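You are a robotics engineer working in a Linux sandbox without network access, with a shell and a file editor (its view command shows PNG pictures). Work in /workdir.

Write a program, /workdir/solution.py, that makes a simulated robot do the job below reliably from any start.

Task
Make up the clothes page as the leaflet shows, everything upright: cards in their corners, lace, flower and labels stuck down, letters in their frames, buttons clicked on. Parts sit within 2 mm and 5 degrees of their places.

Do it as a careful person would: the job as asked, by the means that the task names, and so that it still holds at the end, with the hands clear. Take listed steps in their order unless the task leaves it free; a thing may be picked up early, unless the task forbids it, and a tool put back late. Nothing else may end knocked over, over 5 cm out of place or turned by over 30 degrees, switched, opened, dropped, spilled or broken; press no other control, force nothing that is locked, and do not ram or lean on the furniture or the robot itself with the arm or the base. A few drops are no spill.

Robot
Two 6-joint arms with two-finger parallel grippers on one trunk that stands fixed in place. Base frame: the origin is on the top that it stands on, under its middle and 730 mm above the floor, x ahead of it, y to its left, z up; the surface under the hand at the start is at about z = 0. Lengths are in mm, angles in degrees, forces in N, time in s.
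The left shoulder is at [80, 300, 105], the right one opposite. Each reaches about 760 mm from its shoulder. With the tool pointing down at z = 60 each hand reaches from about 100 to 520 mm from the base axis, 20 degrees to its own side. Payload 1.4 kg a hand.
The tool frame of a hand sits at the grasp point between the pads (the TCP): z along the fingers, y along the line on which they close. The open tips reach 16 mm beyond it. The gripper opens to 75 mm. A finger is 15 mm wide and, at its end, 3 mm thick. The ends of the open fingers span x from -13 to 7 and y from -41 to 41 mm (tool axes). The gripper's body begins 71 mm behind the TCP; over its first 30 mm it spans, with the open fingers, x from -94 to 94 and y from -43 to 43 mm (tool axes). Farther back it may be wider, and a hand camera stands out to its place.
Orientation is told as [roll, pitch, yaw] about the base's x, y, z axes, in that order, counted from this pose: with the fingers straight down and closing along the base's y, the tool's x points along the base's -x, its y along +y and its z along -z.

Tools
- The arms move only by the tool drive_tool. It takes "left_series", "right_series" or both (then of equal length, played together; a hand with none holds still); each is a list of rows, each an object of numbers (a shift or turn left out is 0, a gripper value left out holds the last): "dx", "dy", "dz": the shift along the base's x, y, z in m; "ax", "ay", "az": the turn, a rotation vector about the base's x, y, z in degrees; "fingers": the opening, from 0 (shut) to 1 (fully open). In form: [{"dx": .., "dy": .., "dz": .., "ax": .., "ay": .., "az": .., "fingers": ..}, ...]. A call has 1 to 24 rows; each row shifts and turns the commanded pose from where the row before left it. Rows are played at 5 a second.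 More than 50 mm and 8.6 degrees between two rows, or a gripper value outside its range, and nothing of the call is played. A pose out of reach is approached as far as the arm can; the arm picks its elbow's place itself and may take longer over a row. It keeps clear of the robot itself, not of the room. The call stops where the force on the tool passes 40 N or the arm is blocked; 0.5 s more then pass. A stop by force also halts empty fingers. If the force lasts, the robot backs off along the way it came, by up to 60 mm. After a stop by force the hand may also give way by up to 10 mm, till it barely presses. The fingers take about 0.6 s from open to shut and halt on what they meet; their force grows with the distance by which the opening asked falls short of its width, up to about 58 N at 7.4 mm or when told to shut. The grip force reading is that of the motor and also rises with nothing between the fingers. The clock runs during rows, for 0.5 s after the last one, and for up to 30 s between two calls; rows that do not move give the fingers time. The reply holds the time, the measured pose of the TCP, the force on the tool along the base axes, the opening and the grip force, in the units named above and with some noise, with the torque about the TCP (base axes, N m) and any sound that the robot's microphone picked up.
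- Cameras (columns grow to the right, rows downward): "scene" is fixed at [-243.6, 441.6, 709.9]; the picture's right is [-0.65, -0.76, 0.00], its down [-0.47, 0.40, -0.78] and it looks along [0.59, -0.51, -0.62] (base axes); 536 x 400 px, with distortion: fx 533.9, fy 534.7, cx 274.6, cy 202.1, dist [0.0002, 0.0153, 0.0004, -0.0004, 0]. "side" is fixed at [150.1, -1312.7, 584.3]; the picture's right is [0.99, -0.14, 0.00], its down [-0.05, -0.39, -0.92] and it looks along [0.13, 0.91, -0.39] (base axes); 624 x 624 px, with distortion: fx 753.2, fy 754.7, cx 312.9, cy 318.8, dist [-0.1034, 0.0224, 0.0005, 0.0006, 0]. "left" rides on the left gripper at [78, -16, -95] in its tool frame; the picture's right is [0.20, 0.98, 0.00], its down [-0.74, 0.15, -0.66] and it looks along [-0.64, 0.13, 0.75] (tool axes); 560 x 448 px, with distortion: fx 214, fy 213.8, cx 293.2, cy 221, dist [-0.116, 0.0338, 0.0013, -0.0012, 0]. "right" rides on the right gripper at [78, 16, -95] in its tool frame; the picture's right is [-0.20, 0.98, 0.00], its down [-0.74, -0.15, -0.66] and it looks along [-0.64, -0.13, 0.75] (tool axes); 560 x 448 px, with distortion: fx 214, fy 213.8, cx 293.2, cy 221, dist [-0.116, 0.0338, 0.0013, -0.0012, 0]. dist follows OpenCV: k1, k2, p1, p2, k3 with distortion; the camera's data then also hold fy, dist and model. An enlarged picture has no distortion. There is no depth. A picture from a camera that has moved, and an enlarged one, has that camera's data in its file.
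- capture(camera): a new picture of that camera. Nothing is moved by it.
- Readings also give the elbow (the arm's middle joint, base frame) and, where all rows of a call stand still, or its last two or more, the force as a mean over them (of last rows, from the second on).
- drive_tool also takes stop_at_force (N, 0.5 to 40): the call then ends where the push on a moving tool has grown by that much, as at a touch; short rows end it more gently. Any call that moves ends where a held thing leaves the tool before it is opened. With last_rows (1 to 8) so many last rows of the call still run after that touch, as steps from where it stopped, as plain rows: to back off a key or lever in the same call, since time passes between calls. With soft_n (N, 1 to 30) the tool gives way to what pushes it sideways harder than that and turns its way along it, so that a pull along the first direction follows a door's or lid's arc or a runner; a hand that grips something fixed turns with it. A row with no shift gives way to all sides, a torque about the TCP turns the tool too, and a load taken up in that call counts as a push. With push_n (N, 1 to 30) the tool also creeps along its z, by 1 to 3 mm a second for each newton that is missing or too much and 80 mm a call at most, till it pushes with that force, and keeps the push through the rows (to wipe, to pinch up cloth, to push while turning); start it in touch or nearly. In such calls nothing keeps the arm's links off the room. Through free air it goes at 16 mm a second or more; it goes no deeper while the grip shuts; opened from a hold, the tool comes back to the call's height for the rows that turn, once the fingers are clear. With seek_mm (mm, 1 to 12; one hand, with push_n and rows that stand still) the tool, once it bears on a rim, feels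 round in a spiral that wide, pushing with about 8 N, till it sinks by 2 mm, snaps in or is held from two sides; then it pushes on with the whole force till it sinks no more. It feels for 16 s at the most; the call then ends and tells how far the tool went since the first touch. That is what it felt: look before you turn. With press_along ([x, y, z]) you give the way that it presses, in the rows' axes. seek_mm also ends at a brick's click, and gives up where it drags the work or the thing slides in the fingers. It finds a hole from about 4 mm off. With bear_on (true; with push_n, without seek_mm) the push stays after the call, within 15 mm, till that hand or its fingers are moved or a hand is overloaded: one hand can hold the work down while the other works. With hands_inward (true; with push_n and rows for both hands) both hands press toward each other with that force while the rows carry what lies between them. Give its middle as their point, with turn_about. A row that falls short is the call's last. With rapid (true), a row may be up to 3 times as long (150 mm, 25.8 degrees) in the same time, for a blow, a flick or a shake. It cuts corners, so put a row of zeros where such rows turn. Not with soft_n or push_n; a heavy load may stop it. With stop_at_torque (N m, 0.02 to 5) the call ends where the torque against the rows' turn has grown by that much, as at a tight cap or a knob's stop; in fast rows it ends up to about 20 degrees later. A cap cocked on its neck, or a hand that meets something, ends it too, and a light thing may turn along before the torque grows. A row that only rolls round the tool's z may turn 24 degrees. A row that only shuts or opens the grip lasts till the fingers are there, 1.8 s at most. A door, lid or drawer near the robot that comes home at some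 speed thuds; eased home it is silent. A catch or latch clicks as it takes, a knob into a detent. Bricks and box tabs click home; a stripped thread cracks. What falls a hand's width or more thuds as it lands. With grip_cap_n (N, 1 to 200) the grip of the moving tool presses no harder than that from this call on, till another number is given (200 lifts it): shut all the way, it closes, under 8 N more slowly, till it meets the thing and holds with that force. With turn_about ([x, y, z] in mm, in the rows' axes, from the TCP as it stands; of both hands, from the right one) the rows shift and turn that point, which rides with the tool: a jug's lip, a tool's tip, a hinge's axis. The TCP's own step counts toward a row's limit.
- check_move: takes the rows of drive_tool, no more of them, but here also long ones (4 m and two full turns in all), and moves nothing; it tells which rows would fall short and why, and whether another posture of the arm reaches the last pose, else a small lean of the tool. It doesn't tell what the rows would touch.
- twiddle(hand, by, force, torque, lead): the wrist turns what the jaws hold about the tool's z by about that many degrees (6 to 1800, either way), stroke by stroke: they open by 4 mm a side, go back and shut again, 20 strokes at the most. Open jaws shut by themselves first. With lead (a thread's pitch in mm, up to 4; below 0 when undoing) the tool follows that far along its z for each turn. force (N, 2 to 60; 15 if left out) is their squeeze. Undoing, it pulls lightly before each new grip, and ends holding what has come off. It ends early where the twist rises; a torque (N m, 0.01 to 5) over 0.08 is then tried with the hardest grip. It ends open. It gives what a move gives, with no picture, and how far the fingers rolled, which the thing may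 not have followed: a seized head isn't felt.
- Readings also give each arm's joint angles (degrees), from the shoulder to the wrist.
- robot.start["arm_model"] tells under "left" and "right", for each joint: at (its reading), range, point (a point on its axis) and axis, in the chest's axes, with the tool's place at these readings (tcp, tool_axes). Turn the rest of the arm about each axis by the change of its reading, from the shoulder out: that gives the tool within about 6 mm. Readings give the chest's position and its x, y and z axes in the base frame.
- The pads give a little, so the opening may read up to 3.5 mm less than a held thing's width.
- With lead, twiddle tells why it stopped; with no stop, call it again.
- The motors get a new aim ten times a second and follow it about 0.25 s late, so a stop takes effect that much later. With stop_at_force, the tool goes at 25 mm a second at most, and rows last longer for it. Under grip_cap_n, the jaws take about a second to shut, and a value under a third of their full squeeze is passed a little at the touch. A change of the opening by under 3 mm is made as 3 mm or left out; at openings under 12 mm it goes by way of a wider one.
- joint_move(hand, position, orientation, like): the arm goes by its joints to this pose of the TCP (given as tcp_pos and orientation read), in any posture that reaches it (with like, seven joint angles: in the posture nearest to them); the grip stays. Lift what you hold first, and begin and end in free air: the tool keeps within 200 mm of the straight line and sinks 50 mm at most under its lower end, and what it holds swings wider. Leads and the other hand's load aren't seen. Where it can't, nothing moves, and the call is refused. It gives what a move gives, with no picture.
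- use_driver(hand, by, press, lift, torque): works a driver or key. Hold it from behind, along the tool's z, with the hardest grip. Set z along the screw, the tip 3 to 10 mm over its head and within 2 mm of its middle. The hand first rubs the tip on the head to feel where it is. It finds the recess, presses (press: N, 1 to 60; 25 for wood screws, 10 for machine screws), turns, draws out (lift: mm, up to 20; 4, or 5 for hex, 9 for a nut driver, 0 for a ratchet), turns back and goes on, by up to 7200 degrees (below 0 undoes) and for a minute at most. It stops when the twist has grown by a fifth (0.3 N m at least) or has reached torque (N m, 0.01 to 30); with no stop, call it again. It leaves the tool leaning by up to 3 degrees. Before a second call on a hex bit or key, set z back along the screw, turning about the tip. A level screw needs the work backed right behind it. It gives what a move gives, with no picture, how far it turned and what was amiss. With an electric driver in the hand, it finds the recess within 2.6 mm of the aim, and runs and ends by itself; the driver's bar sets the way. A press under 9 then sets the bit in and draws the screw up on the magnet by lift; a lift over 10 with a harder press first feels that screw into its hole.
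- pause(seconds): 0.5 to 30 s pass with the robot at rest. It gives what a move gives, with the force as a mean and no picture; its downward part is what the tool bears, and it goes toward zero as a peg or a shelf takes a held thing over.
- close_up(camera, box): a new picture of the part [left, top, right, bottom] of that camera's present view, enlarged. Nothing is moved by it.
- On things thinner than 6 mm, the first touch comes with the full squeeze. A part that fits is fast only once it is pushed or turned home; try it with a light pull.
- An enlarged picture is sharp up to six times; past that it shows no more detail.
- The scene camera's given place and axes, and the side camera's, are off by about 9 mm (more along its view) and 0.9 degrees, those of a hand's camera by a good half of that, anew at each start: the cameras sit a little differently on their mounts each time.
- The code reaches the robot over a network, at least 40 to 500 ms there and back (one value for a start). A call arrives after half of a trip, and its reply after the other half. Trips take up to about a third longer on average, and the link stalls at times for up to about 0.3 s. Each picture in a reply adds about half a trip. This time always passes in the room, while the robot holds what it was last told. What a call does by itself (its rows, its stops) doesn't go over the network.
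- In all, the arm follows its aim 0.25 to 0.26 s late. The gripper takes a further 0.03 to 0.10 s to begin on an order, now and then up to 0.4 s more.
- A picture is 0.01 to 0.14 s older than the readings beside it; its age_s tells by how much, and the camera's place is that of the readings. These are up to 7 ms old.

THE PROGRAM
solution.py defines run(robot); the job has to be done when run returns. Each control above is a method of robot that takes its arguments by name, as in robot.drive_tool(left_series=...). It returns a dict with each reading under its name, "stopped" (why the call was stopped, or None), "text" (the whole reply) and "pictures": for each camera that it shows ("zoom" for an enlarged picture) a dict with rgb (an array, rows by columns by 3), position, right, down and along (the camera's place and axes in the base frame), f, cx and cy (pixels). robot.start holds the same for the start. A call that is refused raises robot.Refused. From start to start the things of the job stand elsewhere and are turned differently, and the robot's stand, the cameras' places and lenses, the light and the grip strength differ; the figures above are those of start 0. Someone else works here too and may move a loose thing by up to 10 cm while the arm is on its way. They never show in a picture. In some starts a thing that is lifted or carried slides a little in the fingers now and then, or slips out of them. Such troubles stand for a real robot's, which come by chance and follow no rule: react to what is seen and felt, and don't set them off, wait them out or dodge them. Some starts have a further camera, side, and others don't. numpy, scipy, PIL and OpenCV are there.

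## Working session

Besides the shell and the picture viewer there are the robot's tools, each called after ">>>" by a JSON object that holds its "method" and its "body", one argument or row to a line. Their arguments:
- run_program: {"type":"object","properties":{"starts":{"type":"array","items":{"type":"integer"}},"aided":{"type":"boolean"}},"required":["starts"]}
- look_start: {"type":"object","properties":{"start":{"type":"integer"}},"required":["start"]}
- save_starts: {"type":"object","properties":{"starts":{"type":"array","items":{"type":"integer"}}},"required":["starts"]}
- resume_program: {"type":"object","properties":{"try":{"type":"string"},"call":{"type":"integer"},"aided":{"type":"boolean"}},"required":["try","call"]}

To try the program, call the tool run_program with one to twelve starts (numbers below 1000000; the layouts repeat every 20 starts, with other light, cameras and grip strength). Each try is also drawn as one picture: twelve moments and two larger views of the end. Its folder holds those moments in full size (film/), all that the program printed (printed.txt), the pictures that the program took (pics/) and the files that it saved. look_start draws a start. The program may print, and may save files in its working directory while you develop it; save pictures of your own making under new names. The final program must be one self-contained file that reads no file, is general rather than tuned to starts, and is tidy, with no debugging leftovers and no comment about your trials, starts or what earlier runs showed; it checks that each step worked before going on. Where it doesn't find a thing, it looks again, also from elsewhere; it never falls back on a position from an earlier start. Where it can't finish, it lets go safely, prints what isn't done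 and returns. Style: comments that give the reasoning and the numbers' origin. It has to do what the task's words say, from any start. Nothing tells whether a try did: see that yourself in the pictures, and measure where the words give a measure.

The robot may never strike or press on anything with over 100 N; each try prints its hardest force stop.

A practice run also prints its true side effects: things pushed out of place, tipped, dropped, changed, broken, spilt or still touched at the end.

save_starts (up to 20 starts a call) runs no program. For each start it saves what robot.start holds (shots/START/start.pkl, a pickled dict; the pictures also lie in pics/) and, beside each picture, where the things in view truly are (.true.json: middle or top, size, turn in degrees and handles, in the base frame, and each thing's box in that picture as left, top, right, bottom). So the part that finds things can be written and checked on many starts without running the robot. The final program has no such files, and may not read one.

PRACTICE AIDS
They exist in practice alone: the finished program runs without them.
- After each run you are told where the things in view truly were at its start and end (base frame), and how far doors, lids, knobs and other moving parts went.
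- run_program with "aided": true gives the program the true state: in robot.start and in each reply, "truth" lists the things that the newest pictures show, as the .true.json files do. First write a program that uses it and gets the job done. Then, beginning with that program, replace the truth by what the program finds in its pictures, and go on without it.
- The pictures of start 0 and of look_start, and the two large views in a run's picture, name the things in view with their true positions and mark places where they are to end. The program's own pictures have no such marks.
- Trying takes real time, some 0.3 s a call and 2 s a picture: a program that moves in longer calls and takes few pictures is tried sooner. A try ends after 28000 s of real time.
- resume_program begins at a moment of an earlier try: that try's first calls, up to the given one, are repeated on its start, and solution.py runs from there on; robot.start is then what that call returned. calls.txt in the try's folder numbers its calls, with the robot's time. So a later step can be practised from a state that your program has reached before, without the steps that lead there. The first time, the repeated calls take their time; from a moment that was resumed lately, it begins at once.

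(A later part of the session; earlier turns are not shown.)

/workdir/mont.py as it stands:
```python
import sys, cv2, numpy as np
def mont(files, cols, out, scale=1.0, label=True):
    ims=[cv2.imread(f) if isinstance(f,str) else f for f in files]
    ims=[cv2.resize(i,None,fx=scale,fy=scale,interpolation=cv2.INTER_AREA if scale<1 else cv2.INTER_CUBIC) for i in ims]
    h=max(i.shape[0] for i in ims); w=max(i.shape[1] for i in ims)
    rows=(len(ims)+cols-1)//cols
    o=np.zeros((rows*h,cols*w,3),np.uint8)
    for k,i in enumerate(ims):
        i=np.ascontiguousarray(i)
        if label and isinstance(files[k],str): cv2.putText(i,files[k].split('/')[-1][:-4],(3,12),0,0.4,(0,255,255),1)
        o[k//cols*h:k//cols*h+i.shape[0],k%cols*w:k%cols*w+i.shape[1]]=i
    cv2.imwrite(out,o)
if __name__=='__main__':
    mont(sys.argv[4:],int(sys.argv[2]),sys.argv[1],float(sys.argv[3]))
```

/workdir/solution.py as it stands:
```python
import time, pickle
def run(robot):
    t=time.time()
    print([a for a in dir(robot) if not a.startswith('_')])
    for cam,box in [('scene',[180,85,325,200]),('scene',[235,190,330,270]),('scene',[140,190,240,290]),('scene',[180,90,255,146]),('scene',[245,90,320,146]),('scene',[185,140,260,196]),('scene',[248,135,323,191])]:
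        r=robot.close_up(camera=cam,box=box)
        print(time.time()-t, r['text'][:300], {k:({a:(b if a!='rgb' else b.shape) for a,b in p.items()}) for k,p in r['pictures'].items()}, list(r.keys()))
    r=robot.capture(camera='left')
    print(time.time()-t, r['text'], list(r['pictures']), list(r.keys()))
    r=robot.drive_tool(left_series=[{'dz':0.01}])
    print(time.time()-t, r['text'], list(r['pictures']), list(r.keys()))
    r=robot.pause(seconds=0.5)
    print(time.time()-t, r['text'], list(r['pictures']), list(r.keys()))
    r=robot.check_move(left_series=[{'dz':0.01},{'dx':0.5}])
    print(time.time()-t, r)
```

View /workdir/v/a.png

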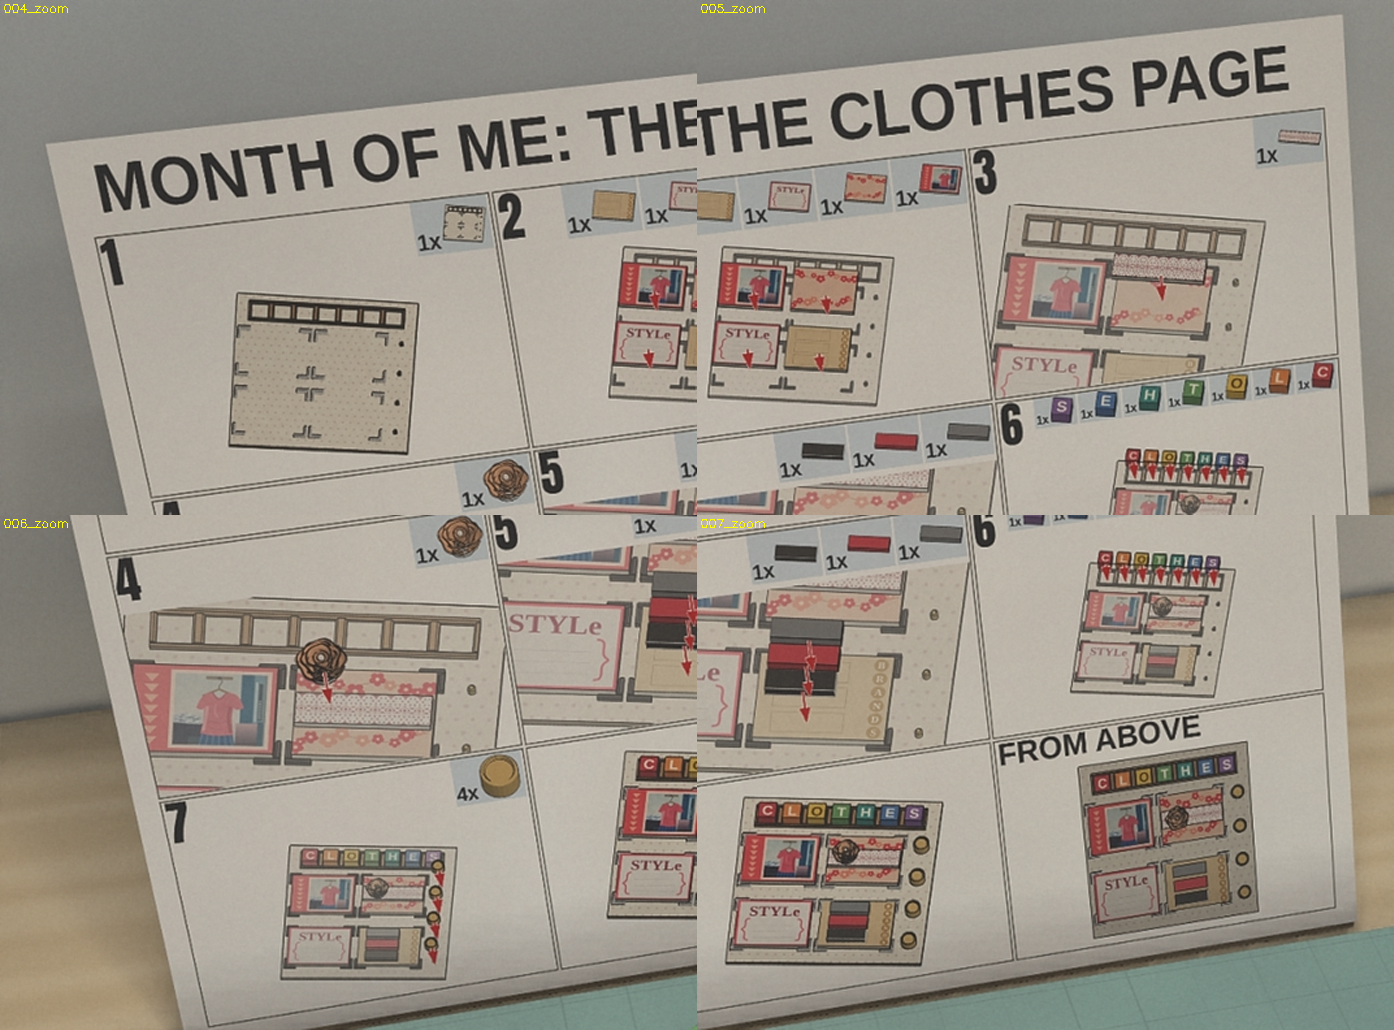

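```bash
cd /workdir; python3 mont.py v/a.png 2 1.5 runs/002_start12/pics/00[23]_zoom.png; python3 -c "
import pickle, numpy as np
for i in range(20):
    d=pickle.load(open(f'shots/{i}/start.pkl','rb'))
    p=d['pictures']
    print(i,d['left_tcp_pos'],d['left_orientation'],d['right_tcp_pos'],d['right_orientation'],d['chest position'],[ (p[c]['f'],p[c]['cx'],p[c]['cy'],p[c]['dist'][0]) for c in ['left']], p['left']['f']==p['right']['f'], p['left']['model'], p['scene']['model'])
" | sed 's/np.float64//g'; grep -A22 "t: 4.8" runs/002_start12/printed.txt | cut -c1-200
```

```text
0 [396.8, 295.7, 115.0] [-0.4, 0.4, 0.0] [397.2, -295.2, 123.3] [0.4, 0.9, 0.0] [-0.1, 0.1, 104.9] [(214.0, 293.2, 221.0, (-0.116))] True radial radial
1 [396.3, 296.0, 122.2] [-0.4, 0.4, 0.1] [394.4, -295.7, 125.4] [0.4, 1.4, -0.1] [-0.1, 0.0, 105.0] [(214.0, 293.2, 221.0, (-0.116))] True radial radial
2 [397.0, 295.5, 127.3] [-0.5, 0.1, 0.0] [396.4, -295.2, 124.3] [0.4, 1.0, -0.1] [-0.1, 0.0, 105.0] [(214.0, 293.2, 221.0, (-0.116))] True radial radial
3 [397.6, 295.7, 120.2] [-0.4, 0.2, 0.1] [397.7, -295.5, 123.8] [0.4, 0.7, -0.1] [-0.0, -0.1, 105.2] [(214.0, 293.2, 221.0, (-0.116))] True radial radial
4 [396.8, 295.2, 120.9] [-0.3, 0.4, 0.0] [397.7, -295.4, 124.1] [0.4, 0.8, -0.1] [0.1, -0.0, 105.2] [(214.0, 293.2, 221.0, (-0.116))] True radial radial
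5 [396.4, 295.4, 130.0] [-0.5, 0.5, -0.1] [399.0, -296.2, 128.1] [0.3, 0.9, -0.2] [-0.1, -0.0, 105.1] [(214.0, 293.2, 221.0, (-0.116))] True radial radial
6 [397.5, 295.4, 106.9] [-0.4, 0.3, 0.0] [397.1, -295.3, 124.2] [0.4, 0.9, 0.1] [0.1, 0.0, 104.9] [(214.0, 293.2, 221.0, (-0.116))] True radial radial
7 [396.4, 295.4, 120.8] [-0.3, 0.5, 0.0] [396.9, -295.3, 124.0] [0.4, 1.0, -0.1] [0.0, -0.1, 105.0] [(214.0, 293.2, 221.0, (-0.116))] True radial radial
8 [397.2, 295.4, 120.6] [-0.4, 0.3, 0.0] [396.3, -296.0, 124.4] [0.3, 1.0, -0.2] [0.1, 0.1, 105.2] [(214.0, 293.2, 221.0, (-0.116))] True radial radial
9 [397.0, 295.4, 120.8] [-0.4, 0.3, 0.0] [397.4, -295.5, 124.2] [0.4, 0.9, 0.0] [0.1, 0.0, 105.1] [(214.0, 293.2, 221.0, (-0.116))] True radial radial
10 [396.4, 295.8, 120.9] [-0.4, 0.4, 0.0] [396.2, -296.0, 124.3] [0.5, 1.1, 1.0] [-0.1, 0.0, 105.0] [(214.0, 293.2, 221.0, (-0.116))] True radial radial
11 [396.8, 295.7, 128.7] [-0.2, 0.5, 0.1] [394.9, -296.1, 129.1] [0.5, 1.1, 1.0] [0.1, 0.1, 104.8] [(214.0, 293.2, 221.0, (-0.116))] True radial radial
12 [398.0, 295.0, 120.8] [-0.5, 0.2, 0.0] [225.9, -507.2, 123.2] [-0.3, 0.2, -0.1] [-0.1, -0.2, 104.9] [(214.0, 293.2, 221.0, (-0.116))] True radial radial
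13 [396.8, 295.3, 121.5] [-0.6, 0.4, 0.1] [395.8, -296.2, 125.0] [0.3, 1.1, -0.1] [0.1, -0.1, 105.0] [(214.0, 293.2, 221.0, (-0.116))] True radial radial
14 [397.3, 295.4, 123.3] [-0.4, 0.2, 0.1] [396.5, -295.8, 124.5] [0.4, 1.0, -0.3] [-0.2, -0.1, 105.1] [(214.0, 293.2, 221.0, (-0.116))] True radial radial
15 [395.8, 295.4, 120.9] [-0.4, 0.5, 0.0] [397.3, -296.0, 123.8] [0.4, 0.9, 0.0] [0.0, -0.1, 105.0] [(214.0, 293.2, 221.0, (-0.116))] True radial radial
16 [394.7, 295.6, 120.7] [-0.4, 0.9, 0.1] [396.7, -296.1, 124.3] [0.3, 1.0, -0.2] [0.1, -0.1, 105.0] [(214.0, 293.2, 221.0, (-0.116))] True radial radial
17 [397.4, 295.7, 122.4] [-0.4, 0.3, 0.0] [398.0, -296.0, 124.2] [0.3, 0.7, -0.4] [-0.0, 0.1, 104.9] [(214.0, 293.2, 221.0, (-0.116))] True radial radial
18 [396.6, 295.4, 121.3] [-0.4, 0.4, 0.1] [397.6, -295.5, 124.1] [0.5, 0.8, 0.0] [0.1, 0.0, 105.0] [(214.0, 293.2, 221.0, (-0.116))] True radial radial
19 [397.6, 295.8, 124.0] [-0.4, 0.2, 0.0] [395.5, -295.7, 125.1] [0.4, 1.2, 0.1] [0.1, 0.2, 104.9] [(214.0, 293.2, 221.0, (-0.116))] True radial radial
5.729791879653931 t: 4.8
left_tcp_pos: [397.0, 294.9, 129.7]
left_orientation: [-0.5, 0.2, 0.0]
left_force: [-0.8, 0.3, -1.2]
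left_moment: [-0.01, 0.01, 0.01]
left_gripper_width: 75.1
left_gripper_force: 0.1
left_joint angles: [0.5, 24.9, 0.0, 73.2, 82.2, 89.5, 0.5]
left_elbow: [190.8, 299.1, 345.1]
right_tcp_pos: [226.0, -507.1, 123.2]
right_orientation: [-0.3, 0.3, -0.1]
right_force: [1.0, -0.1, -0.8]
right_moment: [0.03, -0.01, 0.02]
right_gripper_width: 75.1
right_gripper_force: 0.1
right_joint angles: [-44.4, 5.0, 0.0, 99.9, 75.1, 90.4, -44.3]
right_elbow: [91.1, -330.1, 368.0]
left joints allow a turn about the tool's z of: [120.0, -120.0]
chest position: [-0.1, -0.2, 104.9]
chest axes: [[1.0, 0.0, 0.0], [0.0, 1.0, 0.0], [0.0, 0.0, 1.0]]
head pan, tilt: [-12.5, 49.0] [] ['stopped', 'text', 't', 'left_tcp_pos', 'left_orientation', 'left_force', 'left_moment', 'left_gripper_width', 'left_gripper_force', 'left_joint angles', 'left_elbow'
6.484482288360596 t: 6.1
left_tcp_pos: [397.2, 294.8, 129.7]
```

View /workdir/v/a.png

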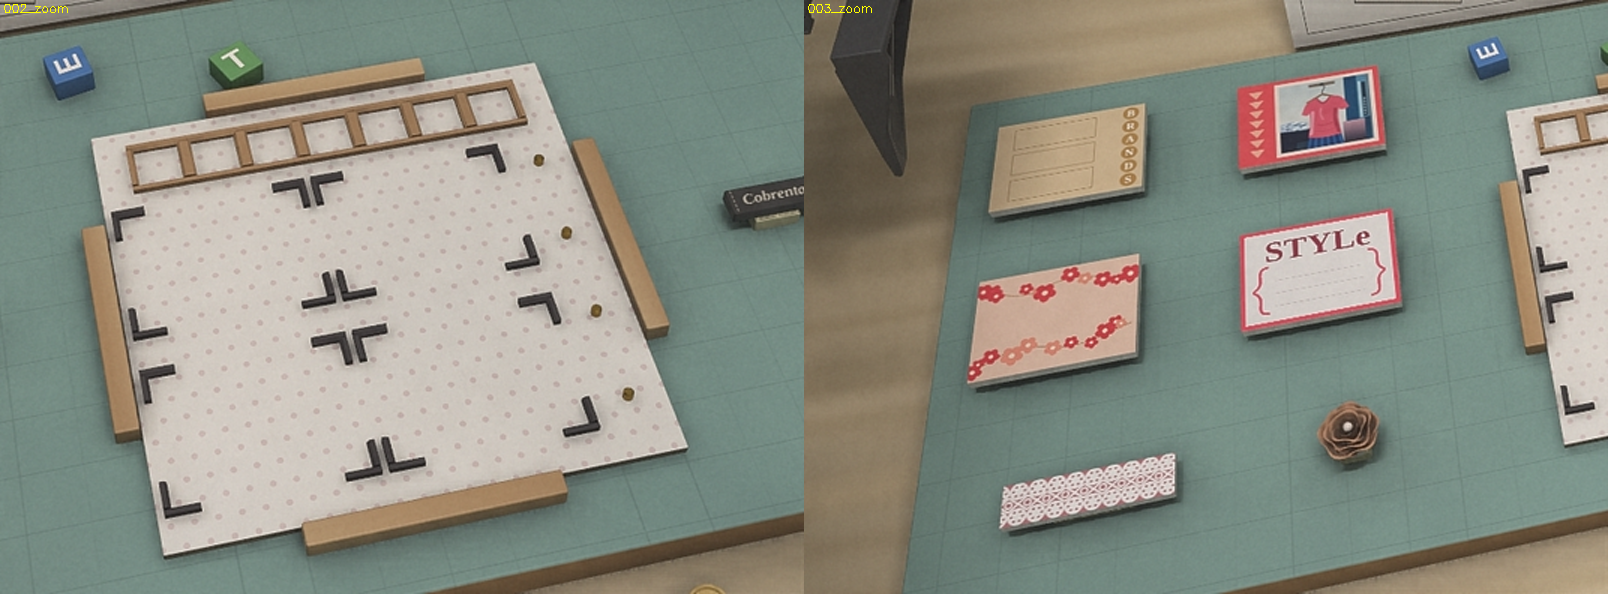

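```bash
cd /workdir; mkdir -p dev; cat > dev/base0.py <<'EOF'
import time, pickle, os
import numpy as np, cv2
from scipy.spatial.transform import Rotation as Rot
np.set_printoptions(precision=2, suppress=True, linewidth=160)
DOWN = np.diag([-1.0, 1.0, -1.0])
JI=[0,1,3,4,5,6]
def rv(v): return cv2.Rodrigues(np.radians(np.asarray(v,float)))[0]
def rvec(R): return np.degrees(Rot.from_matrix(R).as_rotvec())
def rpy(r,p,y): return Rot.from_euler('xyz',[r,p,y],degrees=True).as_matrix()@DOWN
def to_rpy(R): return Rot.from_matrix(R@DOWN).as_euler('xyz',degrees=True)
def T(R,p):
    M=np.eye(4); M[:3,:3]=R; M[:3,3]=p; return M
class Kin:
    def __init__(s,m,chest):
        s.q0=np.array(m['at'])[JI]; s.rng=np.array(m['range'])[JI]
        s.pt=np.array(m['point'])[JI]+chest; s.ax=np.array(m['axis'])[JI]
        s.ax/=np.linalg.norm(s.ax,axis=1)[:,None]
        R=Rot.from_matrix(np.array(m['tool_axes']).T).as_matrix()
        s.T0=T(R,np.array(m['tcp'])+chest)
    def fk(s,q,full=False):
        M=np.eye(4); P=[];A=[]
        for i in range(6):
            P.append(M[:3,:3]@s.pt[i]+M[:3,3]);A.append(M[:3,:3]@s.ax[i])
            R=rv(s.ax[i]*(q[i]-s.q0[i])); M=M@T(R,s.pt[i]-R@s.pt[i])
        M=M@s.T0
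        return (M,np.array(P),np.array(A)) if full else M
    def ik(s,M,q=None):
        q=s.q0.copy() if q is None else np.array(q,float)
        for it in range(60):
            C,P,A=s.fk(q,True)
            e=np.r_[M[:3,3]-C[:3,3],200*np.radians(rvec(M[:3,:3]@C[:3,:3].T))]
            if np.linalg.norm(e)<0.01: return q
            J=np.vstack([np.cross(A,C[:3,3]-P).T,200*A.T])
            d=np.degrees(J.T@np.linalg.solve(J@J.T+4*np.eye(6),e))
            q=q+d*min(1,20/np.abs(d).max())
        return None
    def margin(s,M):
        q=s.ik(M)
        if q is None: return -99,None
        return min((q-s.rng[:,0]).min(),(s.rng[:,1]-q).min()),q
class Arm:
    def __init__(s,robot,side,log):
        s.r=robot; s.side=side; s.log=log
        s.read(robot.start); s.cmd=s.pose.copy()
    def read(s,r):
        s.last=r; k=s.side+'_'
        s.pose=T(rpy(*r[k+'orientation']),r[k+'tcp_pos']); s.q=np.array(r[k+'joint angles'])[JI]
        s.force=np.array(r[k+'force']); s.width=r[k+'gripper_width']; s.gf=r[k+'gripper_force']; s.t=r['t']
    def drive(s,rows,**kw):
        r=s.r.drive_tool(**{s.side+'_series':rows},**kw); s.read(r)
        for w in rows:
            s.cmd[:3,3]+=[1000*w.get(a,0) for a in('dx','dy','dz')]
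            s.cmd[:3,:3]=rv([w.get(a,0) for a in('ax','ay','az')])@s.cmd[:3,:3]
        s.log.append(dict(kind='move',side=s.side,cmd=s.cmd.copy(),pose=s.pose.copy(),q=s.q.copy(),force=s.force,width=s.width,text=r['text'],stopped=r['stopped']))
        print(s.side[0],'t%.1f'%s.t,'cmd',s.cmd[:3,3],to_rpy(s.cmd[:3,:3]),'err',s.pose[:3,3]-s.cmd[:3,3],rvec(s.pose[:3,:3]@s.cmd[:3,:3].T),'F',s.force,'w',s.width,s.gf,r['stopped'] or '')
        return r
    def goto(s,M,step=30,astep=6,fingers=None,still=0,**kw):
        d=M[:3,3]-s.cmd[:3,3]; a=rvec(M[:3,:3]@s.cmd[:3,:3].T)
        n=int(max(1,np.ceil(np.linalg.norm(d)/step),np.ceil(np.linalg.norm(a)/astep)))
        row=dict(zip(('dx','dy','dz','ax','ay','az'),map(float,np.r_[d/1000,a]/n)))
        if fingers is not None: row['fingers']=fingers
        rows=[row]*n+[{}]*still
        while rows:
            r=s.drive(rows[:24],**kw); rows=rows[24:]
            if r['stopped']: break
        return r
    def shot(s,box=None,tag=''):
        r=s.r.capture(camera=s.side) if box is None else s.r.close_up(camera=s.side,box=[int(b) for b in box])
        p=dict(list(r['pictures'].values())[0])
        s.log.append(dict(kind='pic',side=s.side,pic=p,box=box,pose=s.pose.copy(),q=s.q.copy(),width=s.width,tag=tag,truth=r.get('truth'),force=s.force))
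        return p
EOF
cat > /tmp/k.py <<'EOF'
import sys; sys.path.insert(0,'/workdir/dev')
from base0 import *
d=pickle.load(open('/workdir/shots/0/start.pkl','rb'))
for side in ['left','right']:
    k=Kin(d['arm_model'][side],np.array(d['chest position']))
    M,P,A=k.fk([0,0,90,90,90,0],True); print(M,P,A,sep='\n')
print('max z with tool down (right arm), pitch 0')
for pitch in [0,-20,20,45]:
  print('pitch',pitch)
  for x in [200,250,300,350,400,450,500,550,600]:
    zs=[z for z in range(10,400,10) if k.margin(T(rpy(0,pitch,0),[x,-300,z]))[0]>0]
    print(' ',x,zs[:1],zs[-1:],k.margin(T(rpy(0,pitch,0),[x,-300,40])))
EOF
python3 /tmp/k.py
```

```text
[[ -1.    -0.     0.   280.88]
 [ -0.     1.     0.   300.11]
 [ -0.     0.    -1.   188.66]
 [  0.     0.     0.     1.  ]]
[[ 59.9  300.1   64.  ]
 [ 79.9  300.06 104.9 ]
 [ 79.85 300.07 368.93]
 [324.83 300.04 428.91]
 [364.4  300.06 354.91]
 [324.87 300.08 319.61]]
[[ 0.  0. -1.]
 [-0.  1.  0.]
 [-0.  1.  0.]
 [-0.  1.  0.]
 [ 1.  0. -0.]
 [-0. -0.  1.]]
[[  -1.      0.     -0.    280.88]
 [   0.      1.     -0.   -299.87]
 [   0.     -0.     -1.    188.66]
 [   0.      0.      0.      1.  ]]
[[  59.9  -299.9    64.  ]
 [  79.9  -299.89  104.9 ]
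 [  79.85 -299.84  368.94]
 [ 324.88 -299.87  428.91]
 [ 364.39 -299.92  354.94]
 [ 324.86 -299.91  319.6 ]]
[[ 0.  0.  1.]
 [-0.  1.  0.]
 [-0.  1. -0.]
 [-0.  1. -0.]
 [-1. -0.  0.]
 [-0. -0. -1.]]
max z with tool down (right arm), pitch 0
pitch 0
  200 [10] [160] (np.float64(29.652090892621857), array([ -0.04, -16.72, 138.36,  58.35,  90.  ,  -0.04]))
  250 [10] [170] (np.float64(32.108387367487175), array([ -0.03,  -4.87, 128.97,  55.89,  90.  ,  -0.03]))
  300 [10] [170] (np.float64(31.99538907601476), array([ -0.03,   5.96, 118.03,  56.  ,  90.  ,  -0.03]))
  350 [10] [170] (np.float64(29.780713397055372), array([ -0.02,  16.33, 105.45,  58.22,  90.  ,  -0.03]))
  400 [10] [150] (np.float64(25.585179870972723), array([-0.02, 26.83, 90.75, 62.41, 90.  , -0.02]))
  450 [10] [120] (np.float64(18.98365034514127), array([-0.02, 38.36, 72.62, 69.02, 90.  , -0.02]))
  500 [10] [60] (np.float64(7.52281198697797), array([-0.02, 53.6 , 45.92, 80.48, 90.  , -0.02]))
  550 [] [] (-99, None)
  600 [] [] (-99, None)
pitch -20
  200 [10] [220] (np.float64(25.070122351679714), array([ -0.06, -40.59, 149.93,  50.65,  89.98,  -0.06]))
  250 [10] [240] (np.float64(31.21538185995533), array([ -0.04, -25.9 , 143.78,  42.11,  89.98,  -0.04]))
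  300 [10] [250] (np.float64(39.416600943856736), array([ -0.03, -13.02, 135.58,  37.43,  89.99,  -0.03]))
  350 [10] [260] (np.float64(49.27911888453926), array([ -0.03,  -1.54, 125.72,  35.82,  89.99,  -0.03]))
  400 [10] [250] (np.float64(51.40704046114163), array([ -0.02,   9.09, 114.31,  36.59,  89.99,  -0.02]))
  450 [10] [230] (np.float64(48.60418200640751), array([ -0.02,  19.44, 101.16,  39.4 ,  89.99,  -0.02]))
  500 [10] [200] (np.float64(43.76574687502931), array([-0.02, 30.13, 85.63, 44.23, 89.99, -0.02]))
  550 [10] [150] (np.float64(36.163586858447026), array([-0.02, 42.32, 65.84, 51.84, 89.99, -0.02]))
  600 [10] [50] (np.float64(20.39461408366165), array([-0.02, 61.46, 30.93, 67.61, 89.99, -0.02]))
pitch 20
  200 [10] [120] (np.float64(19.500474602768023), array([ -0.03,   4.43, 127.07,  68.5 ,  90.01,  -0.03]))
  250 [10] [110] (np.float64(17.538973640607338), array([ -0.03,  14.58, 114.95,  70.46,  90.  ,  -0.03]))
  300 [10] [100] (np.float64(13.726535064040647), array([ -0.02,  24.55, 101.17,  74.27,  90.  ,  -0.02]))
  350 [10] [70] (np.float64(7.9885771696801555), array([-0.02, 34.99, 84.99, 80.01, 90.  , -0.02]))
  400 [10] [30] (np.float64(-0.5585616110214318), array([-0.02, 47.17, 64.27, 88.56, 90.  , -0.02]))
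  450 [] [] (np.float64(-20.0555463716952), array([ -0.02,  69.11,  22.82, 108.06,  90.  ,  -0.02]))
  500 [] [] (-99, None)
  550 [] [] (-99, None)
  600 [] [] (-99, None)
pitch 45
  200 [10] [60] (np.float64(5.740243593168685), array([ -0.03,  28.26, 114.47,  82.26,  90.01,  -0.02]))
  250 [10] [30] (np.float64(-0.4008170226373551), array([-0.02, 37.07, 99.52, 88.4 , 90.01, -0.02]))
  300 [] [] (np.float64(-8.196378505610184), array([-0.02, 46.83, 81.97, 96.2 , 90.01, -0.02]))
  350 [] [] (np.float64(-19.060419953137583), array([ -0.02,  59.09,  58.85, 107.06,  90.01,  -0.02]))
  400 [] [] (-99, None)
  450 [] [] (-99, None)
  500 [] [] (-99, None)
  550 [] [] (-99, None)
  600 [] [] (-99, None)
```

```bash
cd /workdir; cat > dev/e1.py <<'EOF'
def run(robot):
    log=[]
    print(os.getcwd())
    L=Arm(robot,'left',log); R=Arm(robot,'right',log)
    try:
        def ext(cam,P,half):
            p=robot.start['pictures'][cam]; d=np.array(P)-p['position']
            u=p['cx']+p['f']*(d@p['right'])/(d@p['along']); v=p['cy']+p['f']*(d@p['down'])/(d@p['along'])
            r=robot.close_up(camera=cam,box=[int(u-half),int(v-half),int(u+half),int(v+half)])
            log.append(dict(kind='ext',pic=dict(r['pictures']['zoom']),pose=R.pose.copy(),width=R.width))
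        for a in (L,R):
            a.drive([{}]); a.drive([{}]);
        R.goto(T(rpy(0,0,0),[330,-300,130]))
        ext('side',[320,-300,220],100)
        R.goto(T(rpy(0,0,90),[330,-300,130]))
        ext('side',[330,-300,220],100)
        R.goto(T(rpy(0,0,-90),[330,-300,130]))
        ext('side',[330,-300,220],100)
        ext('side',[330,-300,160],50)
        R.drive([{'fingers':0.0}]);ext('side',[330,-300,220],100)
        R.goto(T(rpy(0,0,0),[330,-300,130]))
        ext('side',[330,-300,160],50)
        R.goto(T(rpy(0,0,0),[370,-70,110]),fingers=1.0)
        R.shot()
        for w in [0.75,0.5,0.25,0.0,1.0]:
            R.drive([{'fingers':w}]); R.shot(); R.shot([210,130,430,306])
        for b in [[160,0,340,144],[300,0,480,144],[170,90,350,234],[290,90,470,234]]: R.shot(b)
        R.goto(T(rpy(0,-20,0),[420,-120,190]))
        R.shot()
        L.goto(T(rpy(0,0,0),[400,200,110]))
        L.shot()
        L.goto(T(rpy(0,0,0),[300,180,110]))
        L.shot()
    finally:
        pickle.dump(log,open('log.pkl','wb'))
EOF
cat dev/base0.py dev/e1.py > solution.py
```

```text
(no output)
```

>>> {"method": "run_program", "body": {
  "starts": [0],
  "aided": true
}}

```text
start 0: the program ran to its end; ended at 37 s after 43 calls; force stops 0; side effects: none; picture: runs/003_start0/film.png
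truly, at the start (base frame, mm): outfit card middle [453.0, 135.0, 28.0], turned -90.0 degrees; floral card middle [353.0, 260.0, 28.0], turned -90.0 degrees; style card middle [353.0, 135.0, 28.0], turned -90.0 degrees; brands card middle [453.0, 260.0, 28.0], turned -90.0 degrees; lace trim middle [258.0, 240.0, 27.0], turned -90.0 degrees; peach flower middle [258.0, 125.0, 33.0], turned -90.0 degrees; clothing label middle [338.0, -330.0, 28.0], turned -90.0 degrees; clothing label middle [338.0, -415.0, 28.0], turned -90.0 degrees; clothing label middle [338.0, -245.0, 28.0], turned -90.0 degrees; letter tile middle [461.0, -291.0, 24.0], turned 74.0 degrees; letter tile middle [425.0, -382.0, 24.0], turned -59.0 degrees; letter tile middle [327.0, -458.0, 24.0], turned 11.0 degrees; letter tile middle [490.0, -32.0, 24.0], turned -87.0 degrees; letter tile middle [482.0, -505.0, 6.0], turned -175.0 degrees; letter tile middle [466.0, -212.0, 24.0], turned -100.0 degrees; letter tile middle [557.0, -300.0, 9.0], turned 71.0 degrees
truly, at the end (base frame, mm): outfit card middle [453.0, 135.0, 28.0], turned -90.0 degrees; floral card middle [353.0, 260.0, 28.0], turned -90.0 degrees; style card middle [353.0, 135.0, 28.0], turned -90.0 degrees; brands card middle [453.0, 260.0, 28.0], turned -90.0 degrees; lace trim middle [258.0, 240.0, 27.0], turned -90.0 degrees; peach flower middle [258.0, 125.0, 33.0], turned -90.0 degrees; clothing label middle [338.0, -330.0, 28.0], turned -90.0 degrees; clothing label middle [338.0, -415.0, 28.0], turned -90.0 degrees; clothing label middle [338.0, -245.0, 28.0], turned -90.0 degrees; letter tile middle [461.0, -291.0, 24.0], turned 74.0 degrees; letter tile middle [425.0, -382.0, 24.0], turned -59.0 degrees; letter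 tile middle [327.0, -458.0, 24.0], turned 11.0 degrees; letter tile middle [490.0, -32.0, 24.0], turned -87.0 degrees; letter tile middle [482.0, -505.0, 6.0], turned -175.0 degrees; letter tile middle [466.0, -212.0, 24.0], turned -100.0 degrees; letter tile middle [557.0, -300.0, 9.0], turned 71.0 degrees
/workdir/runs/003_start0
l t0.8 cmd [396.8 295.7 115. ] [-0.4  0.4  0. ] err [ 0.  -0.2  0. ] [0. 0. 0.] F [-0.9 -0.7  0.2] w 74.9 0.0 
l t1.7 cmd [396.8 295.7 115. ] [-0.4  0.4  0. ] err [ 0.  -0.2  0. ] [0. 0. 0.] F [ 0.5 -0.1  0.3] w 74.9 0.0 
r t2.5 cmd [ 397.2 -295.2  123.3] [0.4 0.9 0. ] err [ 0.   0.3 -0.1] [0. 0. 0.] F [ 0.  -0.4  0.5] w 74.9 0.0 
r t3.3 cmd [ 397.2 -295.2  123.3] [0.4 0.9 0. ] err [ 0.   0.3 -0.1] [0. 0. 0.] F [ 0.  -0.2  0.3] w 74.9 0.0 
r t4.6 cmd [ 330. -300.  130.] [-0.  0. -0.] err [ 1.4  2.  -1. ] [ 0.3  0.9 -0. ] F [1.4 1.2 0.1] w 74.9 0.1 
r t8.4 cmd [ 330. -300.  130.] [ 0.  0. 90.] err [ 1.2  0.1 -1. ] [ 0.11  0.6  -1.  ] F [ 1.4 -1.2 -0.2] w 74.9 0.0 
r t14.1 cmd [ 330. -300.  130.] [  0.   0. -54.] err [ 0.7  0.9 -0.7] [0.1 0.2 0.7] F [ 1.  -1.2  0.4] w 74.9 0.0 
r t15.9 cmd [ 330. -300.  130.] [  0.   0. -90.] err [ 1.6  1.4 -1.3] [-0.1  0.3  0.5] F [1.8 0.4 0.4] w 74.9 0.1 
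r t17.6 cmd [ 330. -300.  130.] [  0.   0. -90.] err [ 0.5  1.  -1.2] [-0.   0.3  0.3] F [-0.3 -0.1  0.4] w 0.0 40.9 
r t21.4 cmd [ 330. -300.  130.] [-0.  0. -0.] err [-2.1 -1.9 -0.1] [-0.  -0.2 -0.7] F [-0.2 -0.6 -0.4] w 0.0 40.7 
r t23.9 cmd [370. -70. 110.] [-0.  0. -0.] err [-0.1 -1.8  2.1] [ 0.7 -0.2  0.1] F [-1.4 -1.5 -0.6] w 74.5 0.1 
r t25.1 cmd [370. -70. 110.] [-0.  0. -0.] err [-0.4 -0.6  2.2] [ 0.5 -0.3  0.2] F [-0.9 -0.2 -0.5] w 56.6 0.1 
r t26.6 cmd [370. -70. 110.] [-0.  0. -0.] err [-0.4 -0.7  2.1] [ 0.5 -0.2  0.2] F [-0.5 -0.9 -0.1] w 37.6 0.0 
r t28.0 cmd [370. -70. 110.] [-0.  0. -0.] err [-0.2 -0.6  2.2] [ 0.5 -0.1  0.2] F [-1.1 -0.7 -0.8] w 18.6 0.0 
r t29.4 cmd [370. -70. 110.] [-0.  0. -0.] err [-0.  -0.5  2.3] [ 0.5 -0.1  0.2] F [ 0.1 -1.8 -0.3] w 0.0 44.3 
r t31.1 cmd [370. -70. 110.] [-0.  0. -0.] err [-0.1 -0.2  2.4] [ 0.4 -0.1  0.2] F [-0.5 -0.4  0.5] w 74.9 0.1 
r t33.8 cmd [ 420. -120.  190.] [ -0. -20.   0.] err [-4.1  2.7 -8.9] [-0.48  2.1   0.14] F [-1.6 -1.3 -1. ] w 74.9 0.0 
l t35.4 cmd [400. 200. 110.] [-0.  0.  0.] err [-1.2  2.2  1.2] [-0.5 -0.   0.1] F [-1.3 -0.1 -1.3] w 74.9 0.0 
l t37.1 cmd [300. 180. 110.] [-0.  0.  0.] err [ 1.6  1.4 -0.1] [-0.3  0.8  0.1] F [ 1.4 -0.2  0.7] w 74.9 0.0
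```

```bash
cd /workdir; ls runs/003_start0 runs/003_start0/pics | grep -v json | tr '\n' ' '; python3 mont.py v/a.png 3 0.8 runs/003_start0/pics/00[1-6]_zoom.png
```

```text
runs/003_start0: calls.txt film film.png log.pkl pics printed.txt solution.py  runs/003_start0/pics: 000_left.png 000_right.png 000_scene.png 000_side.png 006_zoom.png 009_zoom.png 013_zoom.png 014_zoom.png 016_zoom.png 019_zoom.png 021_right.png 023_right.png 024_zoom.png 027_right.png 028_zoom.png 030_right.png 031_zoom.png 033_right.png 034_zoom.png 036_right.png 037_zoom.png 038_zoom.png 040_zoom.png 041_zoom.png 042_zoom.png 044_right.png 046_left.png 049_left.png 
```

View /workdir/v/a.png

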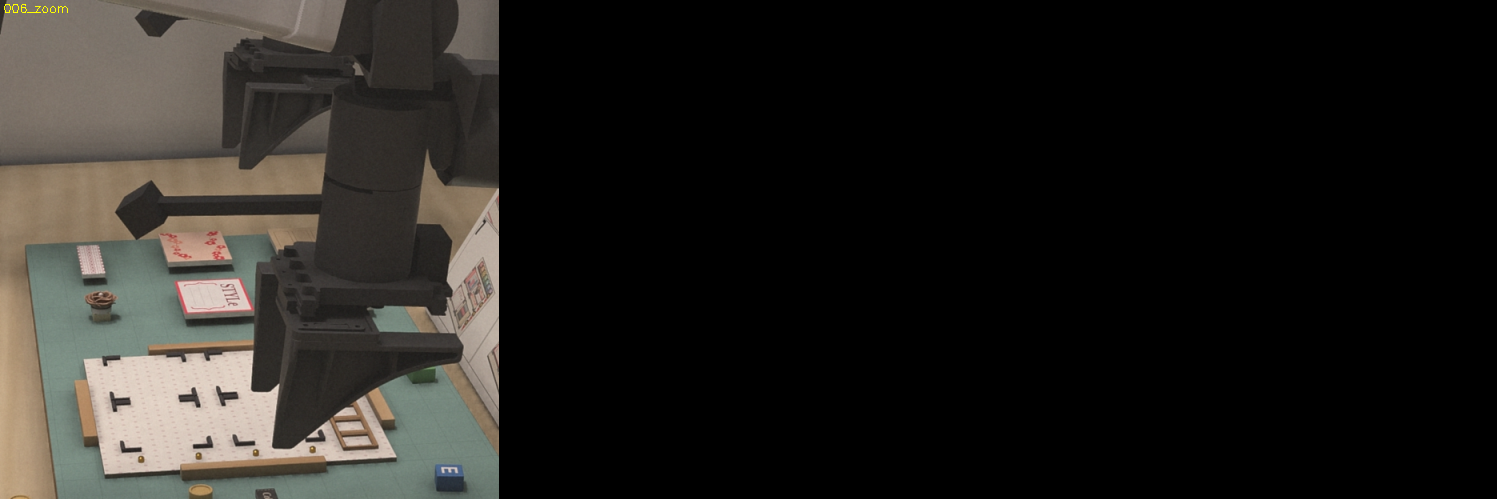

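```bash
cd /workdir; P=runs/003_start0/pics; python3 mont.py v/a.png 3 0.8 $P/009_zoom.png $P/013_zoom.png $P/014_zoom.png $P/016_zoom.png $P/019_zoom.png;  python3 mont.py v/b.png 3 0.95 $P/021_right.png $P/024_zoom.png $P/031_zoom.png $P/034_zoom.png $P/037_zoom.png $P/044_right.png $P/046_left.png $P/049_left.png $P/038_zoom.png
```

```text
(no output)
```

View /workdir/v/a.png

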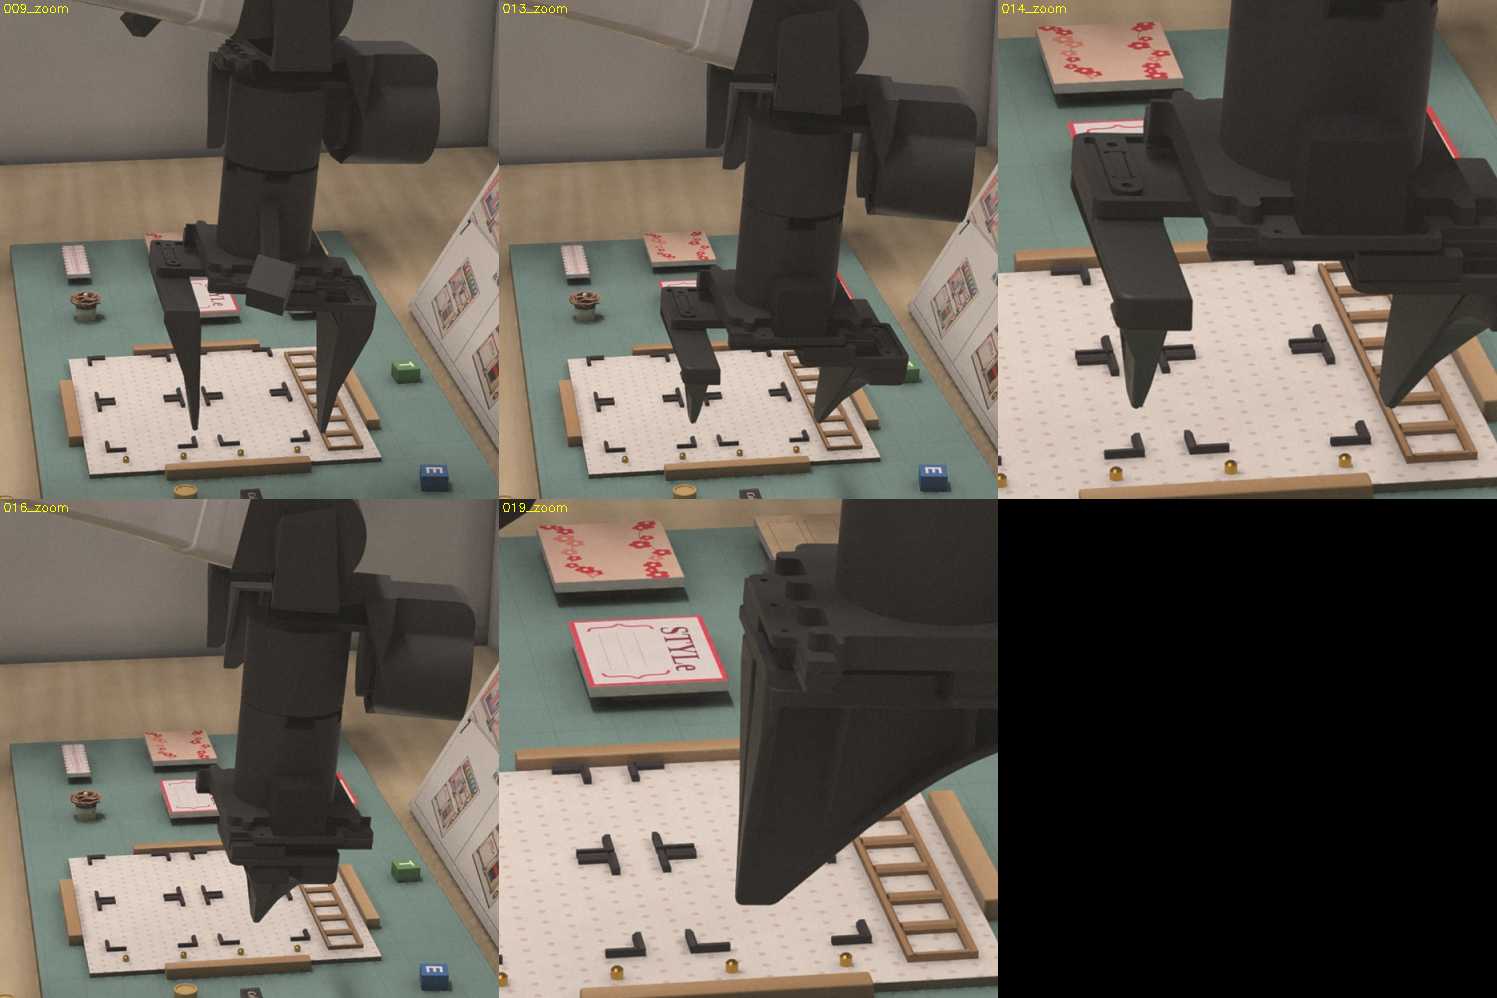

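View /workdir/v/b.png

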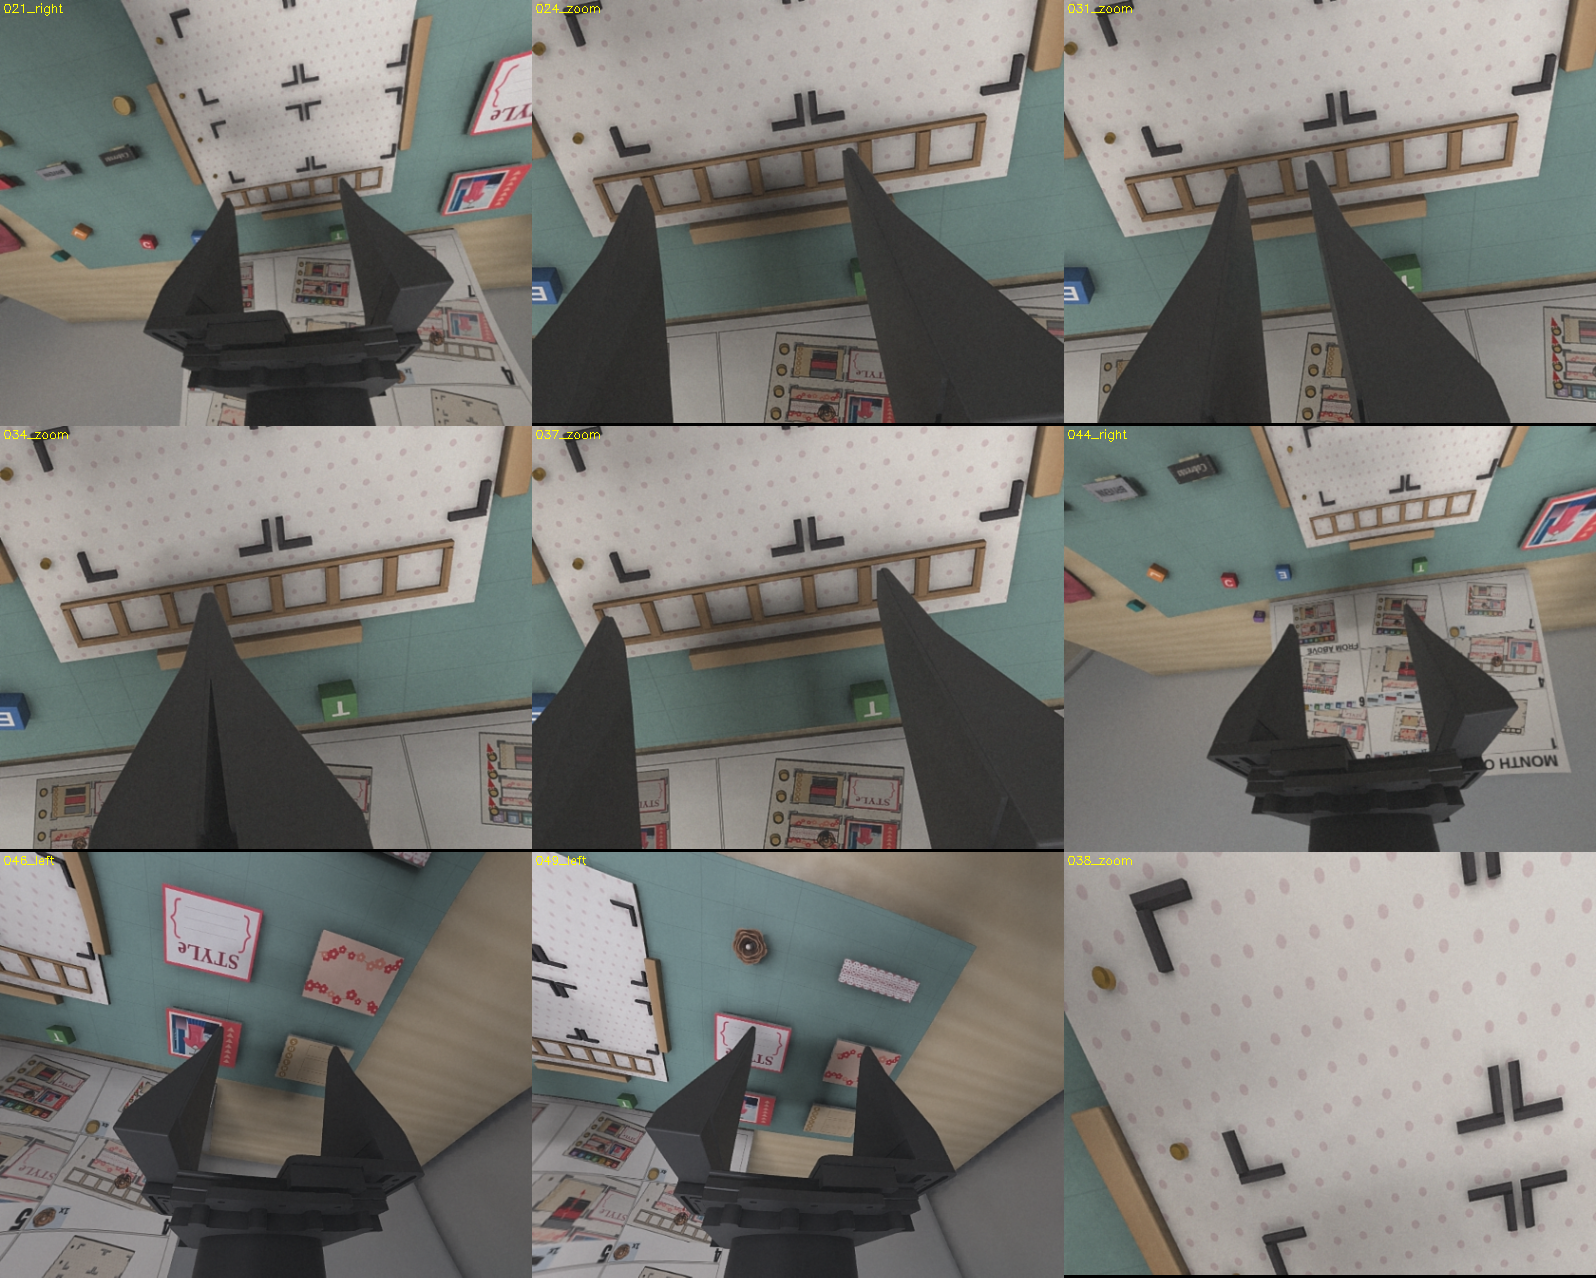

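```bash
cd /workdir; cat >> dev/base0.py <<'EOF'
def project(p,P):
    d=np.atleast_2d(np.array(P,float))-p['position']
    z=d@p['along']; x=d@p['right']/z; y=d@p['down']/z
    if 'dist' in p:
        k1,k2,p1,p2,k3=p['dist']; r2=x*x+y*y; g=1+k1*r2+k2*r2*r2
        x,y=x*g+2*p1*x*y+p2*(r2+2*x*x),y*g+p1*(r2+2*y*y)+2*p2*x*y
    return np.c_[p['cx']+p['f']*x,p['cy']+p.get('fy',p['f'])*y]
def boxat(u,v,zoom):
    w=560/zoom;h=448/zoom
    u=np.clip(u,w/2,560-w/2);v=np.clip(v,h/2,448-h/2)
    return [u-w/2,v-h/2,u+w/2,v+h/2]
def tool(yaw,tilt=0,roll=0):
    return rv([0,0,yaw])@rv([0,-tilt,0])@rv([roll,0,0])@DOWN
EOF
cat > dev/e2.py <<'EOF'
def run(robot):
    log=[]
    L=Arm(robot,'left',log); R=Arm(robot,'right',log)
    rng=np.random.default_rng(1)
    import io,contextlib
    Y=[t for t in robot.start['truth'] if t['name']=='style card'][0]['centre'][1]-200
    try:
      with contextlib.redirect_stdout(io.StringIO()):
        for a,sg in ((R,1),(L,-1)):
            k=Kin(robot.start['arm_model'][a.side],np.array(robot.start['chest position']))
            n=0
            while n<45:
                yaw=sg*rng.uniform(-60,125); tilt=rng.uniform(-20,30); roll=rng.uniform(-12,12); z=rng.uniform(75,130)
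                Rm=tool(yaw,tilt,roll)
                look=Rm@np.array([-0.45,0,0.89]); c=Rm@np.array([78,0,-95])
                tgt=np.array([350+rng.uniform(-50,50),Y+rng.uniform(-50,50),21])
                s=(z+c[2]-21)/-look[2]
                p=tgt-look*s-c
                if p[0]>430 or p[0]<200: continue
                M=T(Rm,p)
                if k.margin(M)[0]<5: continue
                if abs(yaw-to_rpy(a.cmd[:3,:3])[2])>150: continue
                a.goto(M,step=40,astep=8,still=2); n+=1
                a.shot(tag='page'); a.shot([150,30,430,254],tag='page')
            a.goto(T(tool(0),[330,-sg*100,130]))
            if sg==1:
                a.goto(T(tool(0,10),[400,Y-130,130]),still=2); p=a.shot(tag='leaf')
                for v in (205,250): a.shot(boxat(305,v,5),tag='leaf')
                a.goto(T(tool(0,20),[430,Y-130,190]),still=2); p=a.shot(tag='leaf')
                for v in (170,200,230,270): a.shot(boxat(300,v,5),tag='leaf')
                a.goto(T(tool(0,20),[430,Y+0,190]),still=2); p=a.shot(tag='leaf')
                for v in (200,270): a.shot(boxat(300,v,5),tag='leaf')
            else:
                a.goto(T(tool(0,20),[430,Y+130,190]),still=2); p=a.shot(tag='leaf')
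                for v in (200,270): a.shot(boxat(290,v,5),tag='leaf')
            a.goto(T(tool(0),[300,-sg*300,130]))
    finally:
        pickle.dump(log,open('log.pkl','wb'))
EOF
cat dev/base0.py dev/e2.py > solution.py
```

```text
(no output)
```

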